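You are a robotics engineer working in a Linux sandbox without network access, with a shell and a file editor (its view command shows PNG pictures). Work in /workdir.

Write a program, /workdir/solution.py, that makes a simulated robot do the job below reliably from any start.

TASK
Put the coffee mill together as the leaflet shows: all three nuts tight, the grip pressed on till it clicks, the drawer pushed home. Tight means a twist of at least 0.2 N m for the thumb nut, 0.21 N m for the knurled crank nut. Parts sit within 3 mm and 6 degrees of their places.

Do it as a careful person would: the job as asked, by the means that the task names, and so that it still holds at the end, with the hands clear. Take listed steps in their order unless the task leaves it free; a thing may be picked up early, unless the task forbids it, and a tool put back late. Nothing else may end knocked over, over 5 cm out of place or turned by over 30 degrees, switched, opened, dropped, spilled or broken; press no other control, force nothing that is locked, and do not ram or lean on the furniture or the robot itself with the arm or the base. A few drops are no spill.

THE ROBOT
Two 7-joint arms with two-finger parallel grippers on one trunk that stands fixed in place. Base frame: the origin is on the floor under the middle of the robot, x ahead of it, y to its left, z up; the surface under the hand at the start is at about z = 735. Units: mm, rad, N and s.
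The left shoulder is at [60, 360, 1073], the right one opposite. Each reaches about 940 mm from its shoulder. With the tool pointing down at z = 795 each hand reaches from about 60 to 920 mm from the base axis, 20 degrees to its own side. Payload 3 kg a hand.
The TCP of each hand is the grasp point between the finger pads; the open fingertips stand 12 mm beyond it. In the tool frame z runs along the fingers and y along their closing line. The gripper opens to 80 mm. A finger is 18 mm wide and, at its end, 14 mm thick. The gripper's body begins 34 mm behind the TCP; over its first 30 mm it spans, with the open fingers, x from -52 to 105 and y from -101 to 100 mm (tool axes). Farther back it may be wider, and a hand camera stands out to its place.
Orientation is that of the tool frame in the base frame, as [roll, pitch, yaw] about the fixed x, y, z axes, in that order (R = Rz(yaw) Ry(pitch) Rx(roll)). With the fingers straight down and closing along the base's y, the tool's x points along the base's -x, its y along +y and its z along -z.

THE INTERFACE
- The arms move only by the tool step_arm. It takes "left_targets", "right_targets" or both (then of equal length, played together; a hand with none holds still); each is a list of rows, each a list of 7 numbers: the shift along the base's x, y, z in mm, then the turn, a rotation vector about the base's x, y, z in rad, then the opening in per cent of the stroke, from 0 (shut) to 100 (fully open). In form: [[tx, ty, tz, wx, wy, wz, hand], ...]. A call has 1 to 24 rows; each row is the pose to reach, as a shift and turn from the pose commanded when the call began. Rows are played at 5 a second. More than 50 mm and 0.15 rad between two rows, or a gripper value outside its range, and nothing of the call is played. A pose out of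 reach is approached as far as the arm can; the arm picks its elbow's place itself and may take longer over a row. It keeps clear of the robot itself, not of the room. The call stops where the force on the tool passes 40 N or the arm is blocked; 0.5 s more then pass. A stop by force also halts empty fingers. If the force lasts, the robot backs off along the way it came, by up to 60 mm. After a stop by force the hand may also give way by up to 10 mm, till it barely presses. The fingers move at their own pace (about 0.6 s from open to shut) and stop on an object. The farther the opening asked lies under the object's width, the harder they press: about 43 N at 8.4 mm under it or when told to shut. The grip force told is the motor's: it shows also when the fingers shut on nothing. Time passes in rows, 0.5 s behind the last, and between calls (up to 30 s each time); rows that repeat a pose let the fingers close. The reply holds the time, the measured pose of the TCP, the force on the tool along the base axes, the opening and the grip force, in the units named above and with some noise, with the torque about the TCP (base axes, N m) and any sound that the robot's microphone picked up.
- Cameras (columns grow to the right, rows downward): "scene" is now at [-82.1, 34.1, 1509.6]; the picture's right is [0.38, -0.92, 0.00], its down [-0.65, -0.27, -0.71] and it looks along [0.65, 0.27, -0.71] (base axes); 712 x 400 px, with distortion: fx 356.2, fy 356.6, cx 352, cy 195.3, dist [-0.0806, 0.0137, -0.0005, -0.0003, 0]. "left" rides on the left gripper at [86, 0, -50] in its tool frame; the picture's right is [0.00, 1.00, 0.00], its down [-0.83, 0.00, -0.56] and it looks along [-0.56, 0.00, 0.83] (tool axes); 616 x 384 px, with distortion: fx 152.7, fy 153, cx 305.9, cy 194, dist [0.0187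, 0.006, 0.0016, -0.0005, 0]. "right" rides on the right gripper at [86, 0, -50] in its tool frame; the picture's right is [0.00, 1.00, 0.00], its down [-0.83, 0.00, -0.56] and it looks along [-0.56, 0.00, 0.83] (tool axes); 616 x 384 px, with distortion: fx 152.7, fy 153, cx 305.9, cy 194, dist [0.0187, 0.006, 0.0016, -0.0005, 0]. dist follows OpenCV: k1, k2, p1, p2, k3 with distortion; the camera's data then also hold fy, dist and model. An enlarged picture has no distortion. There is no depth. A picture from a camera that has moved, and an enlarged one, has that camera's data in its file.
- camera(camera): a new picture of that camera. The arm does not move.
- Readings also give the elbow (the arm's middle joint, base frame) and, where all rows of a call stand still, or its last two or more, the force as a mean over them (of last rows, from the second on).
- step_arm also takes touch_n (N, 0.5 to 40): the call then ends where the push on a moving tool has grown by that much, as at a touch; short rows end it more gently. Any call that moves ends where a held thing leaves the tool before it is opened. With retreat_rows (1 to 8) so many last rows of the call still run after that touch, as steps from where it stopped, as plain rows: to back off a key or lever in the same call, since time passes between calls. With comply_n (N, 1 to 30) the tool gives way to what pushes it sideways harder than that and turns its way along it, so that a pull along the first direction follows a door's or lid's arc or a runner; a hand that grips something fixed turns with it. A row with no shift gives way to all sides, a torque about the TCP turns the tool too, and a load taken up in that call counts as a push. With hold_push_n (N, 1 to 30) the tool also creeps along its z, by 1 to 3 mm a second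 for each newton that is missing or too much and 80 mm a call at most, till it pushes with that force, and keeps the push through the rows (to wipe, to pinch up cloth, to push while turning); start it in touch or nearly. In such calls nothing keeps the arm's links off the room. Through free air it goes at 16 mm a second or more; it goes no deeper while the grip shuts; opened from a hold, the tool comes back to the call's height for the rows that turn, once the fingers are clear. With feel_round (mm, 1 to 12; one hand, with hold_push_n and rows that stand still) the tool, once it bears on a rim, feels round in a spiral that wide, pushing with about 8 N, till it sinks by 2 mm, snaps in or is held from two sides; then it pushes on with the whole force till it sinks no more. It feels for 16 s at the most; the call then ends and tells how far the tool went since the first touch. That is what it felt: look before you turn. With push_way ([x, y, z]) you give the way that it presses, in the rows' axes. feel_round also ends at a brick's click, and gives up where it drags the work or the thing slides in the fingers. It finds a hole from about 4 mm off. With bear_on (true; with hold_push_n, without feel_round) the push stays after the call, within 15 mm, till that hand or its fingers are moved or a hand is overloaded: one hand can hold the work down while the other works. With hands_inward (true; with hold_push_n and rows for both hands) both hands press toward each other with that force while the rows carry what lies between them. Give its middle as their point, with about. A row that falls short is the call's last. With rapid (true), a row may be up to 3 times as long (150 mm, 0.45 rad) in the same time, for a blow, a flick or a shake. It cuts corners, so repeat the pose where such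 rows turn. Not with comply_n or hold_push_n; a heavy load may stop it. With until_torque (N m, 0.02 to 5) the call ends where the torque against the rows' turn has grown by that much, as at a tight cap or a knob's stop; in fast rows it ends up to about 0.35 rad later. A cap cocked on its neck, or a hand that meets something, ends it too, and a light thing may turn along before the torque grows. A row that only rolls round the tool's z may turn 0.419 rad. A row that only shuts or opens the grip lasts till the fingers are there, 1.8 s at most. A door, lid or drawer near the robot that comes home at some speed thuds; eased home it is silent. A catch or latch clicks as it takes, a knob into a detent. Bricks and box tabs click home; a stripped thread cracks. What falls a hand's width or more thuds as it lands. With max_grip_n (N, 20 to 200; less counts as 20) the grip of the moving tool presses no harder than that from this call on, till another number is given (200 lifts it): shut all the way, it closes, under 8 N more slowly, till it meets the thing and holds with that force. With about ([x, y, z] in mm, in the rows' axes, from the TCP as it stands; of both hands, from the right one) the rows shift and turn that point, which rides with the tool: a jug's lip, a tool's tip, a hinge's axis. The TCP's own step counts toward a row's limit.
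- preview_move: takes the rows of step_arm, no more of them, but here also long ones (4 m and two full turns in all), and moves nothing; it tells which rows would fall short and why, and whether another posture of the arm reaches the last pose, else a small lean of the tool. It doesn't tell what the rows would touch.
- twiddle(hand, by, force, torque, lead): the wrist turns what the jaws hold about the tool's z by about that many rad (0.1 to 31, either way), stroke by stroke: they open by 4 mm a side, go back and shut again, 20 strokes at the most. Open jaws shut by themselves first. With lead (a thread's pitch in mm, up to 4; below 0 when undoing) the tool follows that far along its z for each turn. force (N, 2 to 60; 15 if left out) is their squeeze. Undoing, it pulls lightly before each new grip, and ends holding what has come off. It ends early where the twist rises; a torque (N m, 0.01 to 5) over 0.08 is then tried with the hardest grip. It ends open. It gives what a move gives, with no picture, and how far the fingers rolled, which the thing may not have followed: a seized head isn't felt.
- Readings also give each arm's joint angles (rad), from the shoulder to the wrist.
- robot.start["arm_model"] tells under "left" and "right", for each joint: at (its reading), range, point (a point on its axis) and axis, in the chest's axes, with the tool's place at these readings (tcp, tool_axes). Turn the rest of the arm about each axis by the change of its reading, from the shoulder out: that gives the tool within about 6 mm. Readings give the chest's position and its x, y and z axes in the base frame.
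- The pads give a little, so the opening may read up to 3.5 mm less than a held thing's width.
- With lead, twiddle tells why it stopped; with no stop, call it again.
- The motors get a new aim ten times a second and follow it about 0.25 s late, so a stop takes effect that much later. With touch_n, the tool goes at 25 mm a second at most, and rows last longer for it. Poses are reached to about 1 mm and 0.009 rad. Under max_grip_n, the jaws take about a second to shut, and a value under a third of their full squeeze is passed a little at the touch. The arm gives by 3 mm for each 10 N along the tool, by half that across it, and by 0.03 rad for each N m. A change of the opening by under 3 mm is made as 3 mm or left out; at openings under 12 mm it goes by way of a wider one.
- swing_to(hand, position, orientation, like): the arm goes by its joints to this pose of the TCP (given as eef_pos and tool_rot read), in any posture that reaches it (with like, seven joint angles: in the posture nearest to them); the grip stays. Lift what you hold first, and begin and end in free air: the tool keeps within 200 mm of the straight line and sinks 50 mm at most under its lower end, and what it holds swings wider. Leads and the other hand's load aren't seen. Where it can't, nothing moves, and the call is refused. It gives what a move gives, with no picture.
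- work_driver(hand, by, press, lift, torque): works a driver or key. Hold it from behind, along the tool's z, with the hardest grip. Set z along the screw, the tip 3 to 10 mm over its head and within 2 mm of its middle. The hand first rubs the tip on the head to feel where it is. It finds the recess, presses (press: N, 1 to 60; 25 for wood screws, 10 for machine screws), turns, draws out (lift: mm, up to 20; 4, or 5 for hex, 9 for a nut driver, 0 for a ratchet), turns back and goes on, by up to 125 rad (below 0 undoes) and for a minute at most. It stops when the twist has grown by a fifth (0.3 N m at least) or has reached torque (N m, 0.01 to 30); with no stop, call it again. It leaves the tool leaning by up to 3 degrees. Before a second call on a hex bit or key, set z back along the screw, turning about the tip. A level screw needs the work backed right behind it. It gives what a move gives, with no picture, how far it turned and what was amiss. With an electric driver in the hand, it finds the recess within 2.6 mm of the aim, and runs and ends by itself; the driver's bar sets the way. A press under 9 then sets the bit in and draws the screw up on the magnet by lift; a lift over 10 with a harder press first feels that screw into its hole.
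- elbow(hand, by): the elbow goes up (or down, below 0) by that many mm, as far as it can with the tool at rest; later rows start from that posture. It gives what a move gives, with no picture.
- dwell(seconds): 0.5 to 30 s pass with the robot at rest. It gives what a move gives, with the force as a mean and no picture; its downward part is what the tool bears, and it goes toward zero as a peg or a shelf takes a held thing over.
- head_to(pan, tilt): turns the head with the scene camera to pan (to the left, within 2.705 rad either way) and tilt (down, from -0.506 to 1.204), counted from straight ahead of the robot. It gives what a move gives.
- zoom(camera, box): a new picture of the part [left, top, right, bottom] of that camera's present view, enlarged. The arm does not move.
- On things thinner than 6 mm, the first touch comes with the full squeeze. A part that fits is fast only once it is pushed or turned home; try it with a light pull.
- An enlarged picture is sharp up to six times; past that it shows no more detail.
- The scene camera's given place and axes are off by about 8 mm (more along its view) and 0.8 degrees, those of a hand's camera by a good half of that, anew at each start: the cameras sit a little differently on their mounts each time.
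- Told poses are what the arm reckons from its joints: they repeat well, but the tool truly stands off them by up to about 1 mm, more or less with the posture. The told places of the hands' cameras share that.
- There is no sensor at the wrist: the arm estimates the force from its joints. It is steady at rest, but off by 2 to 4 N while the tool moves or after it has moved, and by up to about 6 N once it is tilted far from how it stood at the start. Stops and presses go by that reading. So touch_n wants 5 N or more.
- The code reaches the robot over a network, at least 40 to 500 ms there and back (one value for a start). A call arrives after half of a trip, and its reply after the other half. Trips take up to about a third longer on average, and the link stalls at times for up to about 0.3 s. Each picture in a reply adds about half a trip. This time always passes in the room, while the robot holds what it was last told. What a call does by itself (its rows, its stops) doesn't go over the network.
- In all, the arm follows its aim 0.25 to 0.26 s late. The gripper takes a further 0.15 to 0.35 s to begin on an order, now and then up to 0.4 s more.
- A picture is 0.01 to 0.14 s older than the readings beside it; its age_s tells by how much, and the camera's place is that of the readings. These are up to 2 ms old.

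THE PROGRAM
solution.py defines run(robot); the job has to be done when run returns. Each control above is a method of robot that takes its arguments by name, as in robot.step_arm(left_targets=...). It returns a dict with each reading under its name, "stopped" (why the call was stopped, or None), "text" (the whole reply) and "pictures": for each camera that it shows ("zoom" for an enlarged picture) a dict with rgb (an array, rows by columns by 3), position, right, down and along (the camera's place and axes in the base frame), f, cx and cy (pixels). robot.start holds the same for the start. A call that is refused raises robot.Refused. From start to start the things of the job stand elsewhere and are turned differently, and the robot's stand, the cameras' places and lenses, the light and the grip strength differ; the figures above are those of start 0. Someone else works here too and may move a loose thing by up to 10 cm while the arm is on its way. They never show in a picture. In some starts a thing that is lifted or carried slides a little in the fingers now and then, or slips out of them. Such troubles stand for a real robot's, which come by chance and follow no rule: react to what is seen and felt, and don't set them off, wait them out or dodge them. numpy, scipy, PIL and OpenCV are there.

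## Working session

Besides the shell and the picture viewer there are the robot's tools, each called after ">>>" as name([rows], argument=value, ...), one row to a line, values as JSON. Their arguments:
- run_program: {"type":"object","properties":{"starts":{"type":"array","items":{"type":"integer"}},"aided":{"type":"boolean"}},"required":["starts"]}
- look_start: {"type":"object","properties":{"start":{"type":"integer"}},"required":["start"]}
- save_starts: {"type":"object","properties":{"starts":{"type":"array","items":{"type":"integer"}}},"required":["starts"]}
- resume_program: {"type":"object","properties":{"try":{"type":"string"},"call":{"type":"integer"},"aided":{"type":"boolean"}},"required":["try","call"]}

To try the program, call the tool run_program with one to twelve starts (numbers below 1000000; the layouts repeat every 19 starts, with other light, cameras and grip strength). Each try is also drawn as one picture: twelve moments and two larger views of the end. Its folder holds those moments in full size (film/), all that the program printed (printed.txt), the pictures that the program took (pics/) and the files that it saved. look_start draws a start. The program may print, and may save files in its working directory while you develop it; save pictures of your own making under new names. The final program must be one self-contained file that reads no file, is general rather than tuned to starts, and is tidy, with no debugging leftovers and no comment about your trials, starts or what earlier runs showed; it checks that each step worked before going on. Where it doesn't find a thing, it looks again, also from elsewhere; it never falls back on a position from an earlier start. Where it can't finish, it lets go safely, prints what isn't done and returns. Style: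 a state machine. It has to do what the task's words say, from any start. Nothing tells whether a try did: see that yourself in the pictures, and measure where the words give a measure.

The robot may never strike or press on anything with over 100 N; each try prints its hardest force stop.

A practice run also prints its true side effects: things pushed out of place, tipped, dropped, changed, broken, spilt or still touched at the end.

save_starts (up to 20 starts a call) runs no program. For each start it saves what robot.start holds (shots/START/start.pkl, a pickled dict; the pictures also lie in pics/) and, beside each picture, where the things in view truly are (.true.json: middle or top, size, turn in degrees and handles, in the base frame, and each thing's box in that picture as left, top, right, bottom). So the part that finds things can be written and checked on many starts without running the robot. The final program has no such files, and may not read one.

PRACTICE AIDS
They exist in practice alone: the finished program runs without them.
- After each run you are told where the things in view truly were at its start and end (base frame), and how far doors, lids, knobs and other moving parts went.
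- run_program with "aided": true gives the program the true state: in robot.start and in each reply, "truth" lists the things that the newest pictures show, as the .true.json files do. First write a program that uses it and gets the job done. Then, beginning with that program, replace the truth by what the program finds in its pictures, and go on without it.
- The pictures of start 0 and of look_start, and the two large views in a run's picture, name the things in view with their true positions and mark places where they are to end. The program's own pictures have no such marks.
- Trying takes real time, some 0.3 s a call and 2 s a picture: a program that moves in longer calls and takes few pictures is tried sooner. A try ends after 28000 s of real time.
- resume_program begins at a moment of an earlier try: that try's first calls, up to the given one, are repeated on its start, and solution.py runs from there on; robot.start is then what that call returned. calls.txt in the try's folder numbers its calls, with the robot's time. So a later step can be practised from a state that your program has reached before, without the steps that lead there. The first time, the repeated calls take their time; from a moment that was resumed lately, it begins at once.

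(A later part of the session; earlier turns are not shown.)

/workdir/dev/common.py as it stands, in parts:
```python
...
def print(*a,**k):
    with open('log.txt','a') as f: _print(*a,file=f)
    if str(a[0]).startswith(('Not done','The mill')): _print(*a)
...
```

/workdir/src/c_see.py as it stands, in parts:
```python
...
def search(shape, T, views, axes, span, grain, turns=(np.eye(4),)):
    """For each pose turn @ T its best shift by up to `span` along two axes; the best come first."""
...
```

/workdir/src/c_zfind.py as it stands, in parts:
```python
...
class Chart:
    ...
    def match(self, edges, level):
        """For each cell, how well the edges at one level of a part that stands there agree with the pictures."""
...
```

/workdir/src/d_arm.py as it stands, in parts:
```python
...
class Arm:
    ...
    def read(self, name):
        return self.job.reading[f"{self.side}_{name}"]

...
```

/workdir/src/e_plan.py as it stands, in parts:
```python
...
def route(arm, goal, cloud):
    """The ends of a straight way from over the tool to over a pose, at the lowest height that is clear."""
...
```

>>> run_program(starts=[8,9,10,12,14,15], aided=true)

```text
start 8: the program ran to its end; ended at 2787 s after 842 calls; force stops 0; side effects: cmill hopper on the floor; cmill spindle was dropped, not set down; cmill crank was dropped, not set down; cmill bridge was dropped, not set down; cmill ring was dropped, not set down; cmill hopper was dropped, not set down; picture: runs/040_start8/film.png
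truly, at the start (base frame, mm): coffee mill case middle [483.0, 439.0, 808.0], turned 2.0 degrees; ring burr middle [442.0, 641.0, 748.0], turned 166.0 degrees; burr spindle middle [554.0, 575.0, 804.0], turned -64.0 degrees; brass mill hopper middle [699.0, 640.0, 757.0], turned -15.0 degrees; bearing bridge middle [461.0, 805.0, 740.0], turned -30.0 degrees; mill crank middle [456.0, 57.0, 748.0], turned 82.0 degrees; wooden mill drawer middle [709.0, 310.0, 754.0], turned 43.0 degrees; thumb nut middle [705.0, 477.0, 742.0], turned -146.0 degrees; thumb nut middle [520.0, 88.0, 742.0], turned -140.0 degrees; knurled crank nut middle [419.0, 186.0, 745.0], turned -142.0 degrees; crank grip middle [530.0, -54.0, 752.0], turned 2.0 degrees
truly, at the end (base frame, mm): coffee mill case middle [483.0, 439.0, 808.0], turned 2.0 degrees; ring burr middle [483.0, 440.0, 814.0], turned -178.0 degrees; burr spindle middle [483.0, 440.0, 852.0], turned -105.0 degrees; brass mill hopper middle [503.0, 1651.0, 22.0], turned 138.0 degrees; bearing bridge middle [631.0, 163.0, 740.0], turned -60.0 degrees; mill crank middle [608.0, 283.0, 745.0], turned -13.0 degrees; wooden mill drawer middle [511.0, 87.0, 754.0], turned 60.0 degrees; thumb nut middle [630.0, 27.0, 742.0], turned -88.0 degrees; thumb nut middle [616.0, -49.0, 742.0], turned -108.0 degrees; knurled crank nut middle [450.0, -123.0, 745.0], turned -169.0 degrees; crank grip middle [540.0, -123.0, 752.0], turned 41.0 degrees
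truly, parts that move: table up button slides from 0 (shut) to 2 (open) mm: -0 at the start, -0 to -0 on the way, -0 at the end; table down button slides from 0 (shut) to 2 (open) mm: -0 at the start, -0 to -0 on the way, -0 at the end; sit-stand table top slides from 0 (shut) to 400 (open) mm: -0 at the start, -0 to -0 on the way, -0 at the end
The mill is put together.

start 9: the program ran to its end; ended at 2553 s after 905 calls; force stops 0; side effects: cmill ring was dropped, not set down; cmill crank was dropped, not set down; cmill hopper was dropped, not set down; cmill spindle was dropped, not set down; cmill nut1 was dropped, not set down; cmill bridge was dropped, not set down; picture: runs/040_start9/film.png
truly, at the start (base frame, mm): coffee mill case middle [587.0, 388.0, 808.0], turned 32.0 degrees; ring burr middle [575.0, 611.0, 748.0], turned -98.0 degrees; burr spindle middle [662.0, 551.0, 804.0], turned -98.0 degrees; brass mill hopper middle [761.0, 693.0, 757.0], turned 100.0 degrees; bearing bridge middle [506.0, 715.0, 740.0], turned 84.0 degrees; mill crank middle [497.0, 123.0, 748.0], turned -111.0 degrees; wooden mill drawer middle [689.0, 198.0, 754.0], turned -74.0 degrees; thumb nut middle [720.0, 84.0, 742.0], turned -4.0 degrees; thumb nut middle [850.0, 170.0, 742.0], turned -147.0 degrees; knurled crank nut middle [699.0, 1.0, 745.0], turned 120.0 degrees; crank grip middle [665.0, -105.0, 752.0], turned -107.0 degrees; spindle block middle [662.0, 551.0, 742.0], turned -98.0 degrees; table up button middle [395.0, -60.0, 692.0], slid to -0.0 (shut 0.0, open 2.0); table down button middle [395.0, -103.0, 692.0], slid to -0.0 (shut 0.0, open 2.0)
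truly, at the end (base frame, mm): 
truly, parts that move: table up button slides from 0 (shut) to 2 (open) mm: -0 at the start, -0 to -0 on the way, -0 at the end; table down button slides from 0 (shut) to 2 (open) mm: -0 at the start, -0 to -0 on the way, -0 at the end; sit-stand table top slides from 0 (shut) to 400 (open) mm: -0 at the start, -0 to -0 on the way, -0 at the end
The mill is put together.

start 10: the program ran to its end; ended at 2711 s after 826 calls; force stops 1, the hardest at 40 N; side effects: cmill ring was dropped, not set down; cmill nut1 was dropped, not set down; cmill bridge was dropped, not set down; cmill drawer was dropped, not set down; cmill spindle was dropped, not set down; cmill crank was dropped, not set down; picture: runs/040_start10/film.png
truly, at the start (base frame, mm): coffee mill case middle [698.0, 341.0, 808.0], turned -167.0 degrees; ring burr middle [555.0, 325.0, 748.0], turned 19.0 degrees; burr spindle middle [761.0, 544.0, 804.0], turned -115.0 degrees; brass mill hopper middle [691.0, 667.0, 757.0], turned 69.0 degrees; bearing bridge middle [544.0, 493.0, 740.0], turned 61.0 degrees; mill crank middle [576.0, -12.0, 748.0], turned -86.0 degrees; wooden mill drawer middle [734.0, 178.0, 754.0], turned 66.0 degrees; thumb nut middle [598.0, 153.0, 742.0], turned 16.0 degrees; thumb nut middle [802.0, 38.0, 742.0], turned -73.0 degrees; knurled crank nut middle [544.0, 75.0, 745.0], turned 7.0 degrees; crank grip middle [610.0, 222.0, 752.0], turned -43.0 degrees; table up button middle [445.0, -60.0, 692.0], slid to -0.0 (shut 0.0, open 2.0); table down button middle [445.0, -103.0, 692.0], slid to -0.0 (shut 0.0, open 2.0)
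truly, at the end (base frame, mm): coffee mill case middle [697.0, 340.0, 808.0], turned -168.0 degrees; ring burr middle [697.0, 341.0, 814.0], turned 13.0 degrees; burr spindle middle [697.0, 341.0, 852.0], turned 95.0 degrees; brass mill hopper middle [696.0, 341.0, 837.0], turned 20.0 degrees; bearing bridge middle [546.0, -175.0, 740.0], turned 90.0 degrees; mill crank middle [711.0, -26.0, 748.0], turned -60.0 degrees; wooden mill drawer middle [787.0, 96.0, 754.0], turned -120.0 degrees; thumb nut middle [648.0, -7.0, 742.0], turned 18.0 degrees; thumb nut middle [835.0, 121.0, 742.0], turned -4.0 degrees; knurled crank nut middle [576.0, 112.0, 745.0], turned -47.0 degrees; crank grip middle [546.0, 185.0, 752.0], turned -112.0 degrees
truly, parts that move: table up button slides from 0 (shut) to 2 (open) mm: -0 at the start, -0 to -0 on the way, -0 at the end; table down button slides from 0 (shut) to 2 (open) mm: -0 at the start, -0 to -0 on the way, -0 at the end; sit-stand table top slides from 0 (shut) to 400 (open) mm: -0 at the start, -0 to -0 on the way, -0 at the end
The mill is put together.

start 12: the program ran to its end; ended at 2121 s after 685 calls; force stops 0; side effects: cmill nut2 was dropped, not set down; cmill hopper was dropped, not set down; cmill drawer was dropped, not set down; cmill nut1 was dropped, not set down; cmill spindle was dropped, not set down; cmill bridge was dropped, not set down; picture: runs/040_start12/film.png
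truly, at the start (base frame, mm): coffee mill case middle [642.0, 372.0, 808.0], turned -39.0 degrees; ring burr middle [466.0, 427.0, 748.0], turned 26.0 degrees; burr spindle middle [565.0, 532.0, 804.0], turned -90.0 degrees; brass mill hopper middle [683.0, 698.0, 757.0], turned 73.0 degrees; bearing bridge middle [493.0, 704.0, 740.0], turned 134.0 degrees; mill crank middle [503.0, 116.0, 748.0], turned 149.0 degrees; wooden mill drawer middle [721.0, 132.0, 754.0], turned 106.0 degrees; thumb nut middle [500.0, 9.0, 742.0], turned 15.0 degrees; thumb nut middle [483.0, -81.0, 742.0], turned 148.0 degrees; knurled crank nut middle [565.0, 207.0, 745.0], turned -123.0 degrees; crank grip middle [593.0, 86.0, 752.0], turned -61.0 degrees; spindle block middle [565.0, 532.0, 742.0], turned -90.0 degrees; table up button middle [395.0, -60.0, 692.0], slid to -0.0 (shut 0.0, open 2.0); table down button middle [395.0, -103.0, 692.0], slid to -0.0 (shut 0.0, open 2.0)
truly, at the end (base frame, mm): coffee mill case middle [642.0, 372.0, 808.0], turned -39.0 degrees; ring burr middle [642.0, 372.0, 814.0], turned -39.0 degrees; burr spindle middle [641.0, 372.0, 852.0], turned 14.0 degrees; brass mill hopper middle [643.0, 373.0, 837.0], turned 151.0 degrees; bearing bridge middle [590.0, -128.0, 740.0], turned 90.0 degrees; mill crank middle [697.0, -9.0, 748.0], turned -60.0 degrees; wooden mill drawer middle [800.0, 53.0, 754.0], turned -120.0 degrees; thumb nut middle [501.0, -158.0, 742.0], turned -134.0 degrees; thumb nut middle [500.0, -68.0, 742.0], turned 92.0 degrees; knurled crank nut middle [530.0, 7.0, 745.0], turned -143.0 degrees; crank grip middle [621.0, -7.0, 752.0], turned -67.0 degrees
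truly, parts that move: table up button slides from 0 (shut) to 2 (open) mm: -0 at the start, -0 to -0 on the way, -0 at the end; table down button slides from 0 (shut) to 2 (open) mm: -0 at the start, -0 to -0 on the way, -0 at the end; sit-stand table top slides from 0 (shut) to 400 (open) mm: -0 at the start, -0 to -0 on the way, -0 at the end
The mill is put together.

start 14: the program ran to its end; ended at 2401 s after 827 calls; force stops 0; side effects: cmill crank was dropped, not set down; cmill nut2 was dropped, not set down; cmill hopper was dropped, not set down; cmill ring was dropped, not set down; cmill nut1 was dropped, not set down; cmill drawer was dropped, not set down; picture: runs/040_start14/film.png
truly, at the start (base frame, mm): coffee mill case middle [615.0, 409.0, 808.0], turned -2.0 degrees; ring burr middle [499.0, 634.0, 748.0], turned -20.0 degrees; burr spindle middle [637.0, 546.0, 804.0], turned -86.0 degrees; brass mill hopper middle [633.0, 706.0, 757.0], turned -125.0 degrees; bearing bridge middle [458.0, 813.0, 740.0], turned 143.0 degrees; mill crank middle [533.0, 267.0, 748.0], turned -136.0 degrees; wooden mill drawer middle [523.0, -43.0, 754.0], turned -77.0 degrees; thumb nut middle [732.0, 339.0, 742.0], turned -42.0 degrees; thumb nut middle [711.0, 257.0, 742.0], turned -38.0 degrees; knurled crank nut middle [466.0, 98.0, 745.0], turned 119.0 degrees; crank grip middle [640.0, 240.0, 752.0], turned 3.0 degrees; table up button middle [345.0, -10.0, 692.0], slid to -0.0 (shut 0.0, open 2.0); table down button middle [345.0, -53.0, 692.0], slid to -0.0 (shut 0.0, open 2.0); spindle block middle [637.0, 546.0, 742.0], turned -86.0 degrees
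truly, at the end (base frame, mm): coffee mill case middle [615.0, 408.0, 808.0], turned -2.0 degrees; ring burr middle [616.0, 409.0, 814.0], turned -2.0 degrees; burr spindle middle [616.0, 408.0, 852.0], turned 154.0 degrees; brass mill hopper middle [579.0, 807.0, 769.0], turned -151.0 degrees; bearing bridge middle [705.0, 93.0, 740.0], turned 120.0 degrees; mill crank middle [542.0, 151.0, 748.0], turned -60.0 degrees; wooden mill drawer middle [532.0, 123.0, 771.0], turned -23.0 degrees; thumb nut middle [646.0, 2.0, 742.0], turned 25.0 degrees; thumb nut middle [557.0, -16.0, 742.0], turned -30.0 degrees; knurled crank nut middle [436.0, -133.0, 745.0], turned 154.0 degrees; crank grip middle [969.0, 74.0, 749.0], turned -11.0 degrees
truly, parts that move: table up button slides from 0 (shut) to 2 (open) mm: -0 at the start, -0 to -0 on the way, -0 at the end; table down button slides from 0 (shut) to 2 (open) mm: -0 at the start, -0 to -0 on the way, -0 at the end; sit-stand table top slides from 0 (shut) to 400 (open) mm: -0 at the start, -0 to -0 on the way, -0 at the end
The mill is put together.

start 15: the program ran to its end; ended at 5589 s after 1333 calls; force stops 0; side effects: cmill drawer was dropped, not set down; cmill crank was dropped, not set down; cmill spindle was dropped, not set down; cmill nut1 was dropped, not set down; cmill ring was dropped, not set down; cmill bridge was dropped, not set down; picture: runs/040_start15/film.png
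truly, at the start (base frame, mm): coffee mill case middle [668.0, 395.0, 808.0], turned -177.0 degrees; ring burr middle [679.0, 266.0, 748.0], turned 179.0 degrees; burr spindle middle [578.0, 525.0, 804.0], turned -100.0 degrees; brass mill hopper middle [501.0, 712.0, 757.0], turned 153.0 degrees; bearing bridge middle [492.0, 462.0, 740.0], turned 98.0 degrees; mill crank middle [632.0, 30.0, 748.0], turned -121.0 degrees; wooden mill drawer middle [495.0, 148.0, 754.0], turned -12.0 degrees; thumb nut middle [709.0, 206.0, 742.0], turned -49.0 degrees; thumb nut middle [482.0, 290.0, 742.0], turned 22.0 degrees; knurled crank nut middle [821.0, -23.0, 745.0], turned 74.0 degrees; crank grip middle [660.0, -82.0, 752.0], turned 55.0 degrees; spindle block middle [578.0, 525.0, 742.0], turned -100.0 degrees; table up button middle [395.0, -60.0, 692.0], slid to -0.0 (shut 0.0, open 2.0); table down button middle [395.0, -103.0, 692.0], slid to -0.0 (shut 0.0, open 2.0)
truly, at the end (base frame, mm): coffee mill case middle [674.0, 394.0, 808.0], turned -174.0 degrees; ring burr middle [673.0, 395.0, 814.0], turned 6.0 degrees; burr spindle middle [691.0, 510.0, 744.0], turned -57.0 degrees; brass mill hopper middle [673.0, 395.0, 837.0], turned 133.0 degrees; bearing bridge middle [575.0, 256.0, 740.0], turned 90.0 degrees; mill crank middle [643.0, 182.0, 745.0], turned -145.0 degrees; wooden mill drawer middle [544.0, 391.0, 767.0], turned -80.0 degrees; thumb nut middle [666.0, 278.0, 742.0], turned -42.0 degrees; thumb nut middle [503.0, -154.0, 742.0], turned -152.0 degrees; knurled crank nut middle [668.0, 12.0, 745.0], turned 63.0 degrees; crank grip middle [565.0, -93.0, 752.0], turned -161.0 degrees
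truly, parts that move: table up button slides from 0 (shut) to 2 (open) mm: -0 at the start, -0 to -0 on the way, -0 at the end; table down button slides from 0 (shut) to 2 (open) mm: -0 at the start, -0 to -0 on the way, -0 at the end; sit-stand table top slides from 0 (shut) to 400 (open) mm: -0 at the start, -0 to -0 on the way, -0 at the end
The mill is put together.
```

```bash
cd /workdir
cat > dev/dropstat.py <<'EOF'
import sys,re
for d in sys.argv[1:]:
    print('==',d); L=open(d+'/log.txt').read().split('\n'); s=''
    for l in L:
        if l.startswith('>>> DROPPED'): s+='\n '+l.split()[2]+' @'+l.split()[4]; want=1
        elif 'LIES' in l and want: s+=' '+'/'.join(re.findall(r', (\d+)\)',l)); want=0
        elif 'CONFIRM' in l: m=re.search(r'\[(\d+)\] \w+ ([-\d.]+) lean (\d+)',l); s+=f' C{m[1]}:{m[2]}/{m[3]}'
        elif 'SPOTTED False' in l: s+=' -'
        elif l.startswith('>>> on_shove'): s+=' SHOVE'
        elif l.startswith('>>> on_relay'): s+=' relay'
        elif l.startswith('>>> RECOVERED'): s+=' OK'
        elif l.startswith('>>> on_check'): s+=' fitted'
        elif 'unfolded' in l: s+=' unf'
        elif l.startswith('>>> GAVE'): s+=' GAVEUP-'+l.split()[3]
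        elif re.match(r'[a-z]+: ',l) and 'left the fingers' not in l: s+=' ['+l.split(': ',1)[1].replace('the ','')[:28]+']'
        elif 'passed its limit' in l: s+=' FORCE'+l.split()[1]
    print(s[:1900])
EOF
python3 dev/dropstat.py runs/040_start{8,9,10,12,14,15}
```

```text
== runs/040_start8

 ring @0.09 0 C53:0.70/0 fitted
 spindle @0.02 95 - C119:0.49/94 SHOVE C134:0.51/94 fitted
 hopper @0.11 26 C184:0.08/72 - [left arm did not arrive (it ] C216:0.08/68 - C234:0.01/70 C239:0.05/70 - [left arm did not arrive (it ] C268:0.10/68 - - [left arm did not arrive (it ] [left arm did not arrive (it ] [left arm did not arrive (it ] GAVEUP-hopper
 bridge @0.29 0 C335:0.89/0 OK
 thumb1 @0.05 0/0 C378:0.67/0 OK
 thumb2 @0.00 0/0 C422:0.60/0 OK relay
 crank @0.61 90 - - - - - - - - - - [crank is not to be found] GAVEUP-crank
 knurled @0.15 0 - unf C646:0.49/0 OK
 grip @0.26 76 - - C716:0.57/76 relay C746:0.51/75 relay C777:0.71/0 OK
 drawer @0.13 0 C820:0.66/0 OK
== runs/040_start9

 ring @0.07 0 C54:0.63/0 fitted
 spindle @0.01 95 C115:0.46/95 SHOVE C131:0.46/94 SHOVE C146:0.44/94 [spindle is not where it was] C161:0.47/94 relay C190:0.34/94 - C207:0.41/95 fitted
 hopper @0.08 180 C259:0.71/180 relay C287:0.74/65 [hopper is not free to be tak] C305:0.58/65 fitted
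 bridge @0.32 0 C355:0.82/0 OK
 thumb1 @0.46 0/0 C399:0.51/0 SHOVE C414:0.48/0 SHOVE [thumb is out of reach] C426:0.51/0 SHOVE [thumb is out of reach] C436:0.50/0 SHOVE [thumb is out of reach] C446:0.49/0 SHOVE [thumb is out of reach] GAVEUP-thumb1 relay [left arm did not arrive (sto] C487:0.46/1 SHOVE [thumb is out of reach] C497:0.52/0
 thumb2 @0.37 180/0 C523:0.50/0 SHOVE C540:0.47/0 OK
 crank @0.15 0 C584:0.54/0 OK
 knurled @0.35 180 - - - - - C703:0.52/0 unf OK [grip is not where it was] [left arm did not arrive (it ] [left arm did not arrive (it ] [left arm did not arrive (it ] [left arm did not arrive (it ] [left arm did not arrive (it ] GAVEUP-grip relay unf [drawer is not where it was] C832:0.60/10
 drawer @0.34 0 C859:0.56/0 relay unf OK
== runs/040_start10

 ring @0.02 17 C55:0.58/17 SHOVE [ring is out of reach] C66:0.48/17 SHOVE [ring is out of reach] C77:0.40/17 - C95:0.38/17 C103:0.58/17 relay [left arm did not arrive (it ] relay [left arm did not arrive (it ] relay [left arm did not arrive (it ] relay [left arm did not arrive (it ] relay [left arm did not arrive (it ] relay [left arm did not arrive (it ] relay [left arm did not arrive (it ] relay [left arm did not arrive (it ] relay [left arm did not arrive (it ] relay [left arm did not arrive (it ] relay [left arm did not arrive (it ] relay [left arm did not arrive (it ] relay [left arm did not arrive (sto] unf C173:0.59/0 FORCE193 fitted
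 spindle @0.11 95 C223:0.42/94 SHOVE C238:0.40/94 - C255:0.47/95 SHOVE C271:0.50/96 relay C302:0.30/95 C309:0.32/101 - C323:0.44/94 fitted
 hopper @0.37 0 C376:0.84/0 fitted
 bridge @0.16 0 C426:0.73/0 OK
 thumb1 @0.21 0/0 C473:0.59/0 SHOVE C492:0.69/0 unf OK [thumb is not where it was] C529:0.59/0 relay [left arm did not arrive (sto] C553:0.70/0
 thumb2 @0.12 0/180 C579:0.57/0 [left arm did not arrive (sto] C602:0.55/1 SHOVE C619:0.48/0 SHOVE [thumb is out of reach] GAVEUP-thumb2
 crank @0.42 0 C649:0.43/0 OK
 knurled @0.06 0 C692:0.62/1 OK
 grip @0.05 0 C736:0.67/0 OK
 drawer @0.17 0 C782:0.67/0 relay OK
== runs/040_start12
 [left arm did not arrive (sto] C54:0.73/0 fitted
 spindle @0.02 95 C102:0.53/95 fitted
 hopper @0.25 66 C151:0.47/73 SHOVE [hopper is out of reach] C165:0.10/131 C170:0.05/66 - C183:0.08/132 C188:-0.01/130 - C198:0.14/64 - C213:0.08/134 - - C244:-0.06/91 C249:0.03/70 - C260:0.01/71 - - - C304:0.79/65 fitted
 bridge @0.22 0 C351:0.86/0 OK
 thumb1 @0.57 0/0 C396:0.60/0 OK
 thumb2 @0.62 0/0 C440:0.65/0 [left arm did not arrive (sto] C463:0.65/0 OK
 crank @0.00 0 C510:0.58/0 OK
 knurled @0.01 0 C556:0.51/0 relay OK
 grip @0.12 0 C620:0.71/0 OK
 drawer @0.01 0 C663:0.71/0 OK
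== runs/040_start14

 ring @0.30 0 C54:0.68/0 fitted
 spindle @0.03 95 C122:0.58/95 fitted [hopper is not where it was] C163:0.87/0
 hopper @0.00 66 C188:0.08/68 C194:0.11/67 - C207:0.61/65 [hopper is not free to be tak] C225:0.74/65 [hopper is not free to be tak] C245:0.75/65 [hopper is not free to be tak] C264:0.75/65 [hopper is not free to be tak] GAVEUP-hopper
 bridge @0.57 180 C301:0.83/0 OK relay
 thumb1 @0.07 0/0 C365:0.69/0 unf OK
 thumb2 @0.02 0/0 C412:0.66/0 relay OK relay
 crank @0.00 0 C493:0.62/0 OK
 knurled @0.04 0 C536:0.55/0 OK
 grip @0.04 75 - - - - - - - - - - [grip is not to be found] GAVEUP-grip relay
 drawer @0.26 24 C760:0.55/23 SHOVE C778:0.68/0 SHOVE [drawer is out of reach] C789:0.42/19 SHOVE [drawer is out of reach] C800:0.55/25 SHOVE [drawer is out of reach] C810:0.56/25 SHOVE [drawer is out of reach] C820:0.57/25 SHOVE [drawer is out of reach] GAVEUP-drawer
== runs/040_start15
 relay [left arm did not arrive (sto] C52:0.69/0
 ring @0.40 0 C78:0.70/0 fitted
 spindle @0.04 95 C125:0.44/94 SHOVE [spindle is out of reach] C135:0.35/94 C140:0.55/94 SHOVE [spindle is out of reach] C150:0.36/95 - C167:0.35/94 C172:0.27/101 C177:0.12/56 - - - - C228:0.08/97 - C244:0.08/58 - C266:0.08/38 - C280:0.10/102 - - [spindle is not to be found] GAVEUP-spindle [left arm did not arrive (sto] C319:0.84/0 fitted relay [left arm did not arrive (sto] C366:0.77/0 SHOVE unf C384:0.68/0 SHOVE C401:0.77/0
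 bridge @0.04 108 unf C433:0.00/0 C438:0.25/0 - C450:0.07/32 C456:-0.05/22 - C473:0.31/0 - unf C489:0.00/0 - - - - - - C562:0.44/6 SHOVE [bridge is out of reach] C579:0.00/0 - - - C612:0.15/48 C617:0.26/0 - C627:0.45/0 SHOVE [bridge is out of reach] GAVEUP-bridge
 thumb1 @0.24 0/0 C656:0.59/0 relay OK
 thumb2 @0.08 0/0 unf C718:0.67/0 [left arm did not arrive (sto] [left arm did not arrive (sto] [thumb is not free to be take] C750:0.65/0 [thumb is not free to be take] C770:0.58/0 [thumb is not free to be take] C791:0.64/0 [thumb is not free to be take] C812:0.62/0 [thumb is not free to be take] GAVEUP-thumb2
 crank @0.48 90 - - - - - - - - C948:0.24/14 - - [crank is not to be found] GAVEUP-crank relay [right arm did not arrive (st] [right arm did not arrive (it] C998:0.65/178 relay C1025:0.55/0
 knurled @0.09 180 C1053:0.44/0 OK
 grip @0.32 180 C1095:0.60/180 relay C1125:0.71/75 relay [right arm did not arrive (it] unf C1163:0.68/0 OK
 drawer @0.45 90 unf - - - - - - - - - - [drawer is not to be found] GAVEUP-drawer
```

```bash
cd /workdir && wc -l src/*.py && cat src/d_arm.py src/e_plan.py src/f_parts.py
```

```text
  215 src/a_geom.py
   80 src/b_parts.py
  175 src/c_see.py
  257 src/c_zfind.py
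  171 src/d_arm.py
   55 src/e_plan.py
   99 src/f_parts.py
  739 src/g_job.py
  186 src/h_states.py
 1977 total


# ---------------------------------------------------------------- the arms

UPPER_ARM, FOREARM, WRIST_BACK, WRIST_ASIDE = 326.6, 392.8, 207.0, 88.0
TWIST_MIDDLE, TWIST_RANGE = -0.785, 2.86


def square_to(v, axis):
    return v - (v @ axis) * axis


class Arm:
    def __init__(self, job, side):
        self.job, self.side = job, side
        self.sign = 1 if side == "left" else -1
        start = job.robot.start
        self.lens = View(start["pictures"][side])
        self.shoulder = start["chest position"] + np.array(start["arm_model"][side]["point"][0]) @ start["chest axes"]
        self.mount = inv(self.T) @ self.lens.T
        self.rest = flat(270, self.sign * 650, 1150) @ DOWN
        self.opening = self.width
        self.load, self.calibrated = None, False

    def read(self, name):
        return self.job.reading[f"{self.side}_{name}"]

    @property
    def T(self):
        return pose(self.read("eef_pos"), Rotation.from_euler("xyz", self.read("tool_rot")).as_matrix())

    @property
    def width(self):
        return self.read("grip_width")

    @property
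    def force(self):
        return np.array(self.read("wrist_force"))

    def holds(self):
        return abs(self.width - self.load.width) < 2.5

    def posture(self, T):
        """Elbow, wrist, spare reach, forearm roll and wrist twist (from mid-range) with the elbow up."""
        z, knuckle = T[:3, 2], apply(T, (0, 0, -WRIST_BACK))
        level = unit((knuckle - self.shoulder) * (1, 1, 0))
        hinge = np.cross((0, 0, 1), level)
        out = ahead = unit(np.cross(z, hinge))
        for _ in range(5):
            wrist = knuckle - WRIST_ASIDE * out
            far = np.linalg.norm(wrist - self.shoulder)
            hinge = unit(np.cross((0, 0, 1), wrist - self.shoulder))
            rise = np.arccos(np.clip((UPPER_ARM ** 2 + far ** 2 - FOREARM ** 2) / (2 * UPPER_ARM * far), -1, 1))
            elbow = self.shoulder + rot(-rise * hinge) @ (wrist - self.shoulder) * UPPER_ARM / far
            found = unit(square_to(rot(0.212 * hinge) @ (wrist - elbow), z))
            out = unit(out + found * np.sign(found @ ahead))
        roll = np.arccos(np.clip(np.cross(out, z) @ hinge, -1, 1))
        twist = wrap(self.sign * np.arctan2(-out @ T[:3, 1], -out @ T[:3, 0]) - TWIST_MIDDLE)
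        return elbow, wrist, UPPER_ARM + FOREARM - far, roll, twist

    def bearing(self, T):
        return np.arctan2(T[1, 3] - self.shoulder[1], T[0, 3] - self.shoulder[0])

    def between(self, A, B, pace=45.0, swing=0.14):
        """Poses from A to B that turn the way the wrist can go."""
        yaws = [yaw_of(T @ DOWN) for T in (A, B)]
        leans = [rotvec((flat(yaw=-yaw) @ T @ DOWN)[:3, :3]) for yaw, T in zip(yaws, (A, B))]
        turn = wrap(yaws[1] - yaws[0])
        if abs(turn) > 0.2:
            wanted = self.sign * (self.posture(B)[4] - self.posture(A)[4]) + wrap(self.bearing(B) - self.bearing(A))
            turn += 2 * PI * round((wanted - turn) / (2 * PI))
        angle = abs(turn) + np.linalg.norm(leans[1] - leans[0])
        n = max(1, int(np.ceil(max(np.linalg.norm(B[:3, 3] - A[:3, 3]) / pace, angle / swing))))
        return [flat(*(A[:3, 3] + s * (B[:3, 3] - A[:3, 3])), yaws[0] + s * turn)
                @ pose(turn=rot(leans[0] + s * (leans[1] - leans[0]))) @ DOWN for s in np.arange(1, n + 1) / n]

    def rows(self, poses, origin):
        return [[float(v) for v in (*(T[:3, 3] - origin[:3, 3]), *rotvec(T[:3, :3] @ origin[:3, :3].T),
                                    np.clip(self.opening / 0.8, 0, 100))] for T in poses]

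    def play(self, poses, **options):
        """Runs through the poses; returns why it stopped early, or None."""
        origin = self.T
        for k in range(0, len(poses), 20):
            part = poses[k:k + 20]
            stop = self.job.call("step_arm", **{f"{self.side}_targets": self.rows(part, origin)}, **options)["stopped"]
            if stop:
                return stop
            origin = part[-1]
        return None

    def go(self, *goals, pace=45.0, swing=0.14, rest=0, **options):
        poses = [self.T]
        for goal in goals:
            poses += self.between(poses[-1], goal, pace, swing)
        return self.play(poses[1:] + poses[-1:] * rest, **options)

    def off(self, goal):
        """How far the tool is from a pose, with a degree counted as two mm."""
        error = inv(goal) @ self.T
        return max(np.linalg.norm(error[:3, 3]), 115 * np.linalg.norm(rotvec(error[:3, :3])))

    def move(self, *goals, within=3.0, **options):
        """A move through free air that has to arrive."""
        stop = self.go(*goals, **options)
        for _ in range(3):
            if stop or not within < self.off(goals[-1]) < 25:
                break
            stop = self.go(goals[-1], **options)
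        if stop or self.off(goals[-1]) > within:
            raise Trouble(f"the {self.side} arm did not arrive ({stop or 'it fell short'})")

    def jaws(self, opening, **options):
        self.opening = opening
        self.play([self.T], **options)

    def unwind(self):
        """Rolls the open hand about its own axis to the middle part of the wrist's range."""
        twist = self.read("joint angles")[6] - TWIST_MIDDLE
        excess = twist - np.clip(twist, -1.5, 1.5)
        self.play([flat(*self.T[:3, 3], -self.sign * excess * s) @ pose(turn=self.T[:3, :3]) for s in np.linspace(0.1, 1, 10)])

    def wound(self):
        """Whether the empty arm's shoulder has wound up towards the ends of its joints."""
        return abs(self.read("joint angles")[2]) > 1.2 and not self.load

    def unfold(self):
        """Swings the arm, in free air, into its usual posture for the present pose."""
        angles = self.read("joint angles")
        like = [-self.sign * float(self.bearing(self.T)), -0.6, 0.0, angles[3], 0.0, angles[5], TWIST_MIDDLE]
        with suppress(Trouble):
            self.job.call("swing_to", hand=self.side, position=self.read("eef_pos"), orientation=self.read("tool_rot"), like=like)
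        note(f"unfolded {angles} {self.read('joint angles')}", self.T)

    def zoom(self, middle, size):
        """An enlarged picture round a pixel; `size` is its share of the whole view."""
        half = self.lens.size / 2 * np.clip(size, 1 / 6, 0.99)
        middle = np.clip(middle, half + 0.01, self.lens.size - half - 0.01)
        shot = self.job.call("zoom", camera=self.side, box=[float(v) for v in (*(middle - half), *(middle + half))])
        return View(shot["pictures"]["zoom"], self.T @ self.mount, [(Solid(*hand_shape(self.width).pieces[:9]), self.T)])

    def picture(self, point, radius):
        """An enlarged picture of what lies within a radius of a point."""
        q = apply(inv(self.T @ self.mount), point)
        ray = q[:2] / q[2]
        k1, k2 = self.lens.dist[:2]
        middle = ray * (1 + k1 * (ray @ ray) + k2 * (ray @ ray) ** 2) * self.lens.f + self.lens.centre
        return self.zoom(middle, self.lens.f[1] * radius * np.hypot(1, ray[1]) / q[2] / (self.lens.size[1] / 2))

    def overlook(self):
        """Four enlarged pictures that together cover the table under the hand."""
        return [self.zoom(self.lens.centre + (right, down), 0.29) for down in (-87, 0) for right in (-82, 82)]

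    def calibrate(self):
        """Finds where the camera truly sits, from the look of the open finger pads."""
        pads = pad_edges(self.width - 0.15)

        def outline(view, T):
            return pads[view.inside(view.project(apply(T, pads[:, :3])))]

        for radius, span in ((30, 18), (19, 6)):
            views = [self.picture(apply(self.T, (0, side * (self.width / 2 + 5), 0)), radius) for side in (-1, 1)]
            for view in views:
                view.T = self.mount
            steps = np.linspace(-span, span, 25)
            shifts = np.stack(np.meshgrid(steps, steps, steps), -1).reshape(-1, 3)
            scores = sum(agreement(view, outline(view, np.eye(4))[::3], shifts, 6) for view in views)
            T, share = snap(outline, pose(shifts[scores.argmax()]), views, [3] * 3 + [0.008] * 3, (10, 7, 5, 3, 2.5, 2.5))
            if share > 0.6:
                self.mount = inv(T) @ self.mount
        return share > 0.6


# ---------------------------------------------------------------- room for the hand

def to_segment(P, a, b):
    along = np.clip((P - a) @ (b - a) / ((b - a) @ (b - a)), 0, 1)
    return np.linalg.norm(P - a - along[:, None] * (b - a), axis=1)


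def gaps(arm, T, opening, cloud, load=None):
    """The least distance from each piece of the hand, the arm and its load to the points and the table."""
    elbow, wrist = arm.posture(T)[:2]
    pieces = hand_shape(opening).pieces
    local = apply(inv(T), cloud)
    near = local[(abs(local - (25, 0, -75)) < (115, 135, 120)).all(1)]
    found = [piece.distance(near).min(initial=50) for piece in pieces]
    found += [T[2, 3] - TABLE + min((piece.ends * T[2, :3]).min(0).sum() for piece in pieces)]
    high = cloud[cloud[:, 2] > min(wrist[2], T[2, 3] + 100) - 90]
    for a, b in ((apply(T, (0, 0, -170)), apply(T, (0, 0, -230))), (apply(T, (0, 0, -WRIST_BACK)), wrist), (wrist, elbow)):
        found.append(to_segment(high, a, b).min(initial=200) - 62)
    if load is not None:
        found.append(Box(*SHAPES[load.kind].ends.T).distance(apply(inv(load.held), local)).min(initial=50))
    return np.array(found)


def strain(arm, T):
    """How awkward a pose is for the arm; infinite when it is out of reach."""
    _, _, spare, roll, twist = arm.posture(T)
    if spare < 6 or abs(twist) > TWIST_RANGE - 0.15 - 0.25 * roll or roll > 1.25 or spare > 490:
        return np.inf
    return (max(0, 50 - spare) / 22) ** 2 + (twist / 2.6) ** 4 + (roll / 0.9) ** 2


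def trouble_at(arm, T, opening, cloud, least, rises=(0, 45, 100)):
    """The cost of coming down to a pose: strain and tight places."""
    cost = max(strain(arm, raised(T, rise)) for rise in (0, rises[-1]))
    if np.isfinite(cost):
        room = np.min([gaps(arm, raised(T, rise), opening, cloud) for rise in rises], 0)
        if np.delete(room, -4).min() < least or room[-4] < 0.5:
            return np.inf
        cost += (np.maximum(0, 1 - room / 14) ** 2).sum() * 3
    return cost


def route(arm, goal, cloud):
    """The ends of a straight way from over the tool to over a pose, at the lowest height that is clear."""
    start = arm.T
    lowest = TABLE + 175 if np.linalg.norm((goal - start)[:2, 3]) > 100 else start[2, 3]
    for height in np.arange(max(goal[2, 3], lowest), TABLE + 440, 20):
        A, B = raised(start, max(0, height - start[2, 3])), raised(goal, height - goal[2, 3])
        room = [gaps(arm, T, max(arm.opening, arm.width), cloud, arm.load).min()
                for T in [A] + arm.between(A, B, 20, 0.15)]
        if min(room) >= min(22, max(6, min(room[0], room[-1]) - 1)):
            return A, B
    raise Trouble("no clear way for the arm")


# ---------------------------------------------------------------- how each part is handled

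def hold(x=0.0, y=0.0, z=0.0, yaw=0.0, pitch=0.0, roll=0.0):
    """A pose of the hand in a part's frame; the camera looks along `yaw`, and `pitch` lifts it."""
    return flat(x, y, z, yaw) @ pose(turn=rot((roll, 0, 0)) @ rot((0, pitch, 0))) @ DOWN


class Grasp(NamedTuple):
    T: np.ndarray
    width: float


class Handling(NamedTuple):
    grasps: list    # those with which the part can be fitted
    carries: list   # further ones, only to move it on the table
    turns: tuple    # the yaws at which it fits its seat
    rise: float     # this far over its seat it is clear of the mill
    drop: float     # this far over its seat it is guided, and may be let go
    deep: float     # the hand takes it down to this far over its seat


ROUND = np.arange(24) * PI / 12
ALONG, ACROSS = (0, PI), (-PI / 2, PI / 2)
PITCHES = (0, -0.45, 0.45, 0.8)


def grasps(width, places, yaws, pitches=(0,)):
    return [Grasp(hold(*place, yaw, pitch), width) for place, yaw, pitch in product(places, yaws, pitches)]


HANDLING = dict(
    ring=Handling(grasps(42, [(0, 0, 21)], ROUND[abs(np.cos(ROUND)) > 0.7]),
                  grasps(42, [(0, 0, 27)], ROUND, PITCHES), ALONG, 19, 8, 5),
    spindle=Handling(grasps(11.5, [(0, 0, 90)], ROUND), [], ROUND[::6], 44, 3.5, -1),
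    hopper=Handling([Grasp(flat(yaw=yaw) @ hold(0, side * 42.6, 44.5, 0, 0.5, -side * 0.35), 4.5)
                     for yaw in ROUND for side in (-1, 1)], [], ROUND, 105, 4, 1),
    bridge=Handling(grasps(21.4, [(0, 0, 15)], ALONG),
                    grasps(21.4, [(x, 0, 15) for x in (-37, 0, 37)], ALONG, PITCHES), ALONG, 60, 14, 7.5),
    thumb=Handling(grasps(26.3, [(0, 0, 16)], ROUND), grasps(26.3, [(0, 0, 16)], ROUND, PITCHES[1:]), ROUND, 15, 7.5, 4.5),
    crank=Handling(grasps(22, [(0, 0, 14.5)], [0]),
                   grasps(22, [(0, 0, 15)], ALONG, PITCHES) + grasps(13, [(x, 0, 15) for x in (30, 60)], ALONG, PITCHES)
                   + grasps(7, [(CRANK_ARM, 0, 26)], ROUND[::2], PITCHES), (0,), 29, 4.5, 0.5),
    knurled=Handling(grasps(29.2, [(0, 0, 16)], ROUND), grasps(29.2, [(0, 0, 16)], ROUND, PITCHES[1:]), ROUND, 18, 10.5, 7),
    grip=Handling(grasps(31.4, [(0, 0, 26)], ROUND, PITCHES[:3]), grasps(31.4, [(0, 0, 24)], ROUND, PITCHES[3:]), ROUND, 23, 14, 10),
    drawer=Handling(grasps(56.6, [(0, 12, 30)], [PI / 2], (-0.2, -0.35)) + grasps(56.6, [(0, 12, 30)], [-PI / 2], (0.55, 0.65, 0.8)),
                    grasps(56.6, [(0, 12, 30), (0, 35, 30)], ACROSS, PITCHES)
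                    + grasps(3, [(-26.8, 30, 33), (26.8, 30, 33)], ACROSS, PITCHES[:3])
                    + grasps(3.4, [(0, 89.7, 33)], ALONG, PITCHES[:3]), (0,), 0, 0, 0))

# Where along its axis a round part that has tipped over is gripped, and its width there.
WAISTS = dict(ring=((29,), 42), spindle=((38, 62, 84), 11.5), hopper=((4,), 58), thumb=((16,), 26.3),
              knurled=((16,), 29.2), grip=((24,), 31))

# The leaflet's steps in their order: each part's name, what it sits on, and where.
STEPS = dict(ring=("case", flat(z=66.5)),
             spindle=("case", flat(z=62)),
             hopper=("case", flat(z=DECK)),
             bridge=("case", flat(z=SHOULDER)),
             thumb1=("case", flat(-POST_X, 0, SHOULDER + 10)),
             thumb2=("case", flat(POST_X, 0, SHOULDER + 10)),
             crank=("spindle", flat(z=94.5)),
             knurled=("spindle", flat(z=106.4)),
             grip=("crank", flat(CRANK_ARM, 0, 9)),
             drawer=("case", flat(0, -WALL, FLOOR)))
# How far the heading of a part is varied where it catches on its way down.
SWAY = dict(ring=0.006, bridge=0.008, crank=0.04)
DRAWER_CLEAR, DRAWER_HELD = 108.0, 58.0
KNOB = (0, -28.6, 20.6)


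class Thing:
    def __init__(self, name, T):
        self.name, self.kind, self.T = name, kind_of(name), T
        self.shape, self.handling = SHAPES[self.kind], HANDLING.get(self.kind)
        self.held = self.width = self.share = None
        self.on_mill = self.done = name == "case"
        self.sighted = False

    @property
    def middle(self):
        return middle_of(self.shape, self.T)

    @property
    def cloud(self):
        return apply(self.T, self.shape.skin)

    def set_on_table(self, tilted):
        """The thing's pose with its middle over the origin, at the table's height."""
        turn = pose(turn=self.T[:3, :3] if tilted else None)
        return grounded(self.shape, turn @ pose(-self.shape.ends.mean(0)), TABLE)

    def turning_grasps(self):
        """Grasps of a tipped part about whose level closing line the hand can turn it up."""
        (heights, width), axis = WAISTS.get(self.kind, ((), 0)), self.T[:3, 2]
        points = np.maximum(self.T[:3, 3] + np.outer(heights, axis), (-np.inf, -np.inf, TABLE + 17))
        yaws = ROUND[::2] if axis[2] < -0.7 else np.arctan2(axis[1], axis[0]) + np.array(ALONG)
        return [Grasp(inv(self.T) @ hold(*point, yaw, pitch), width) for point, yaw, pitch in product(points, yaws, PITCHES)]
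```

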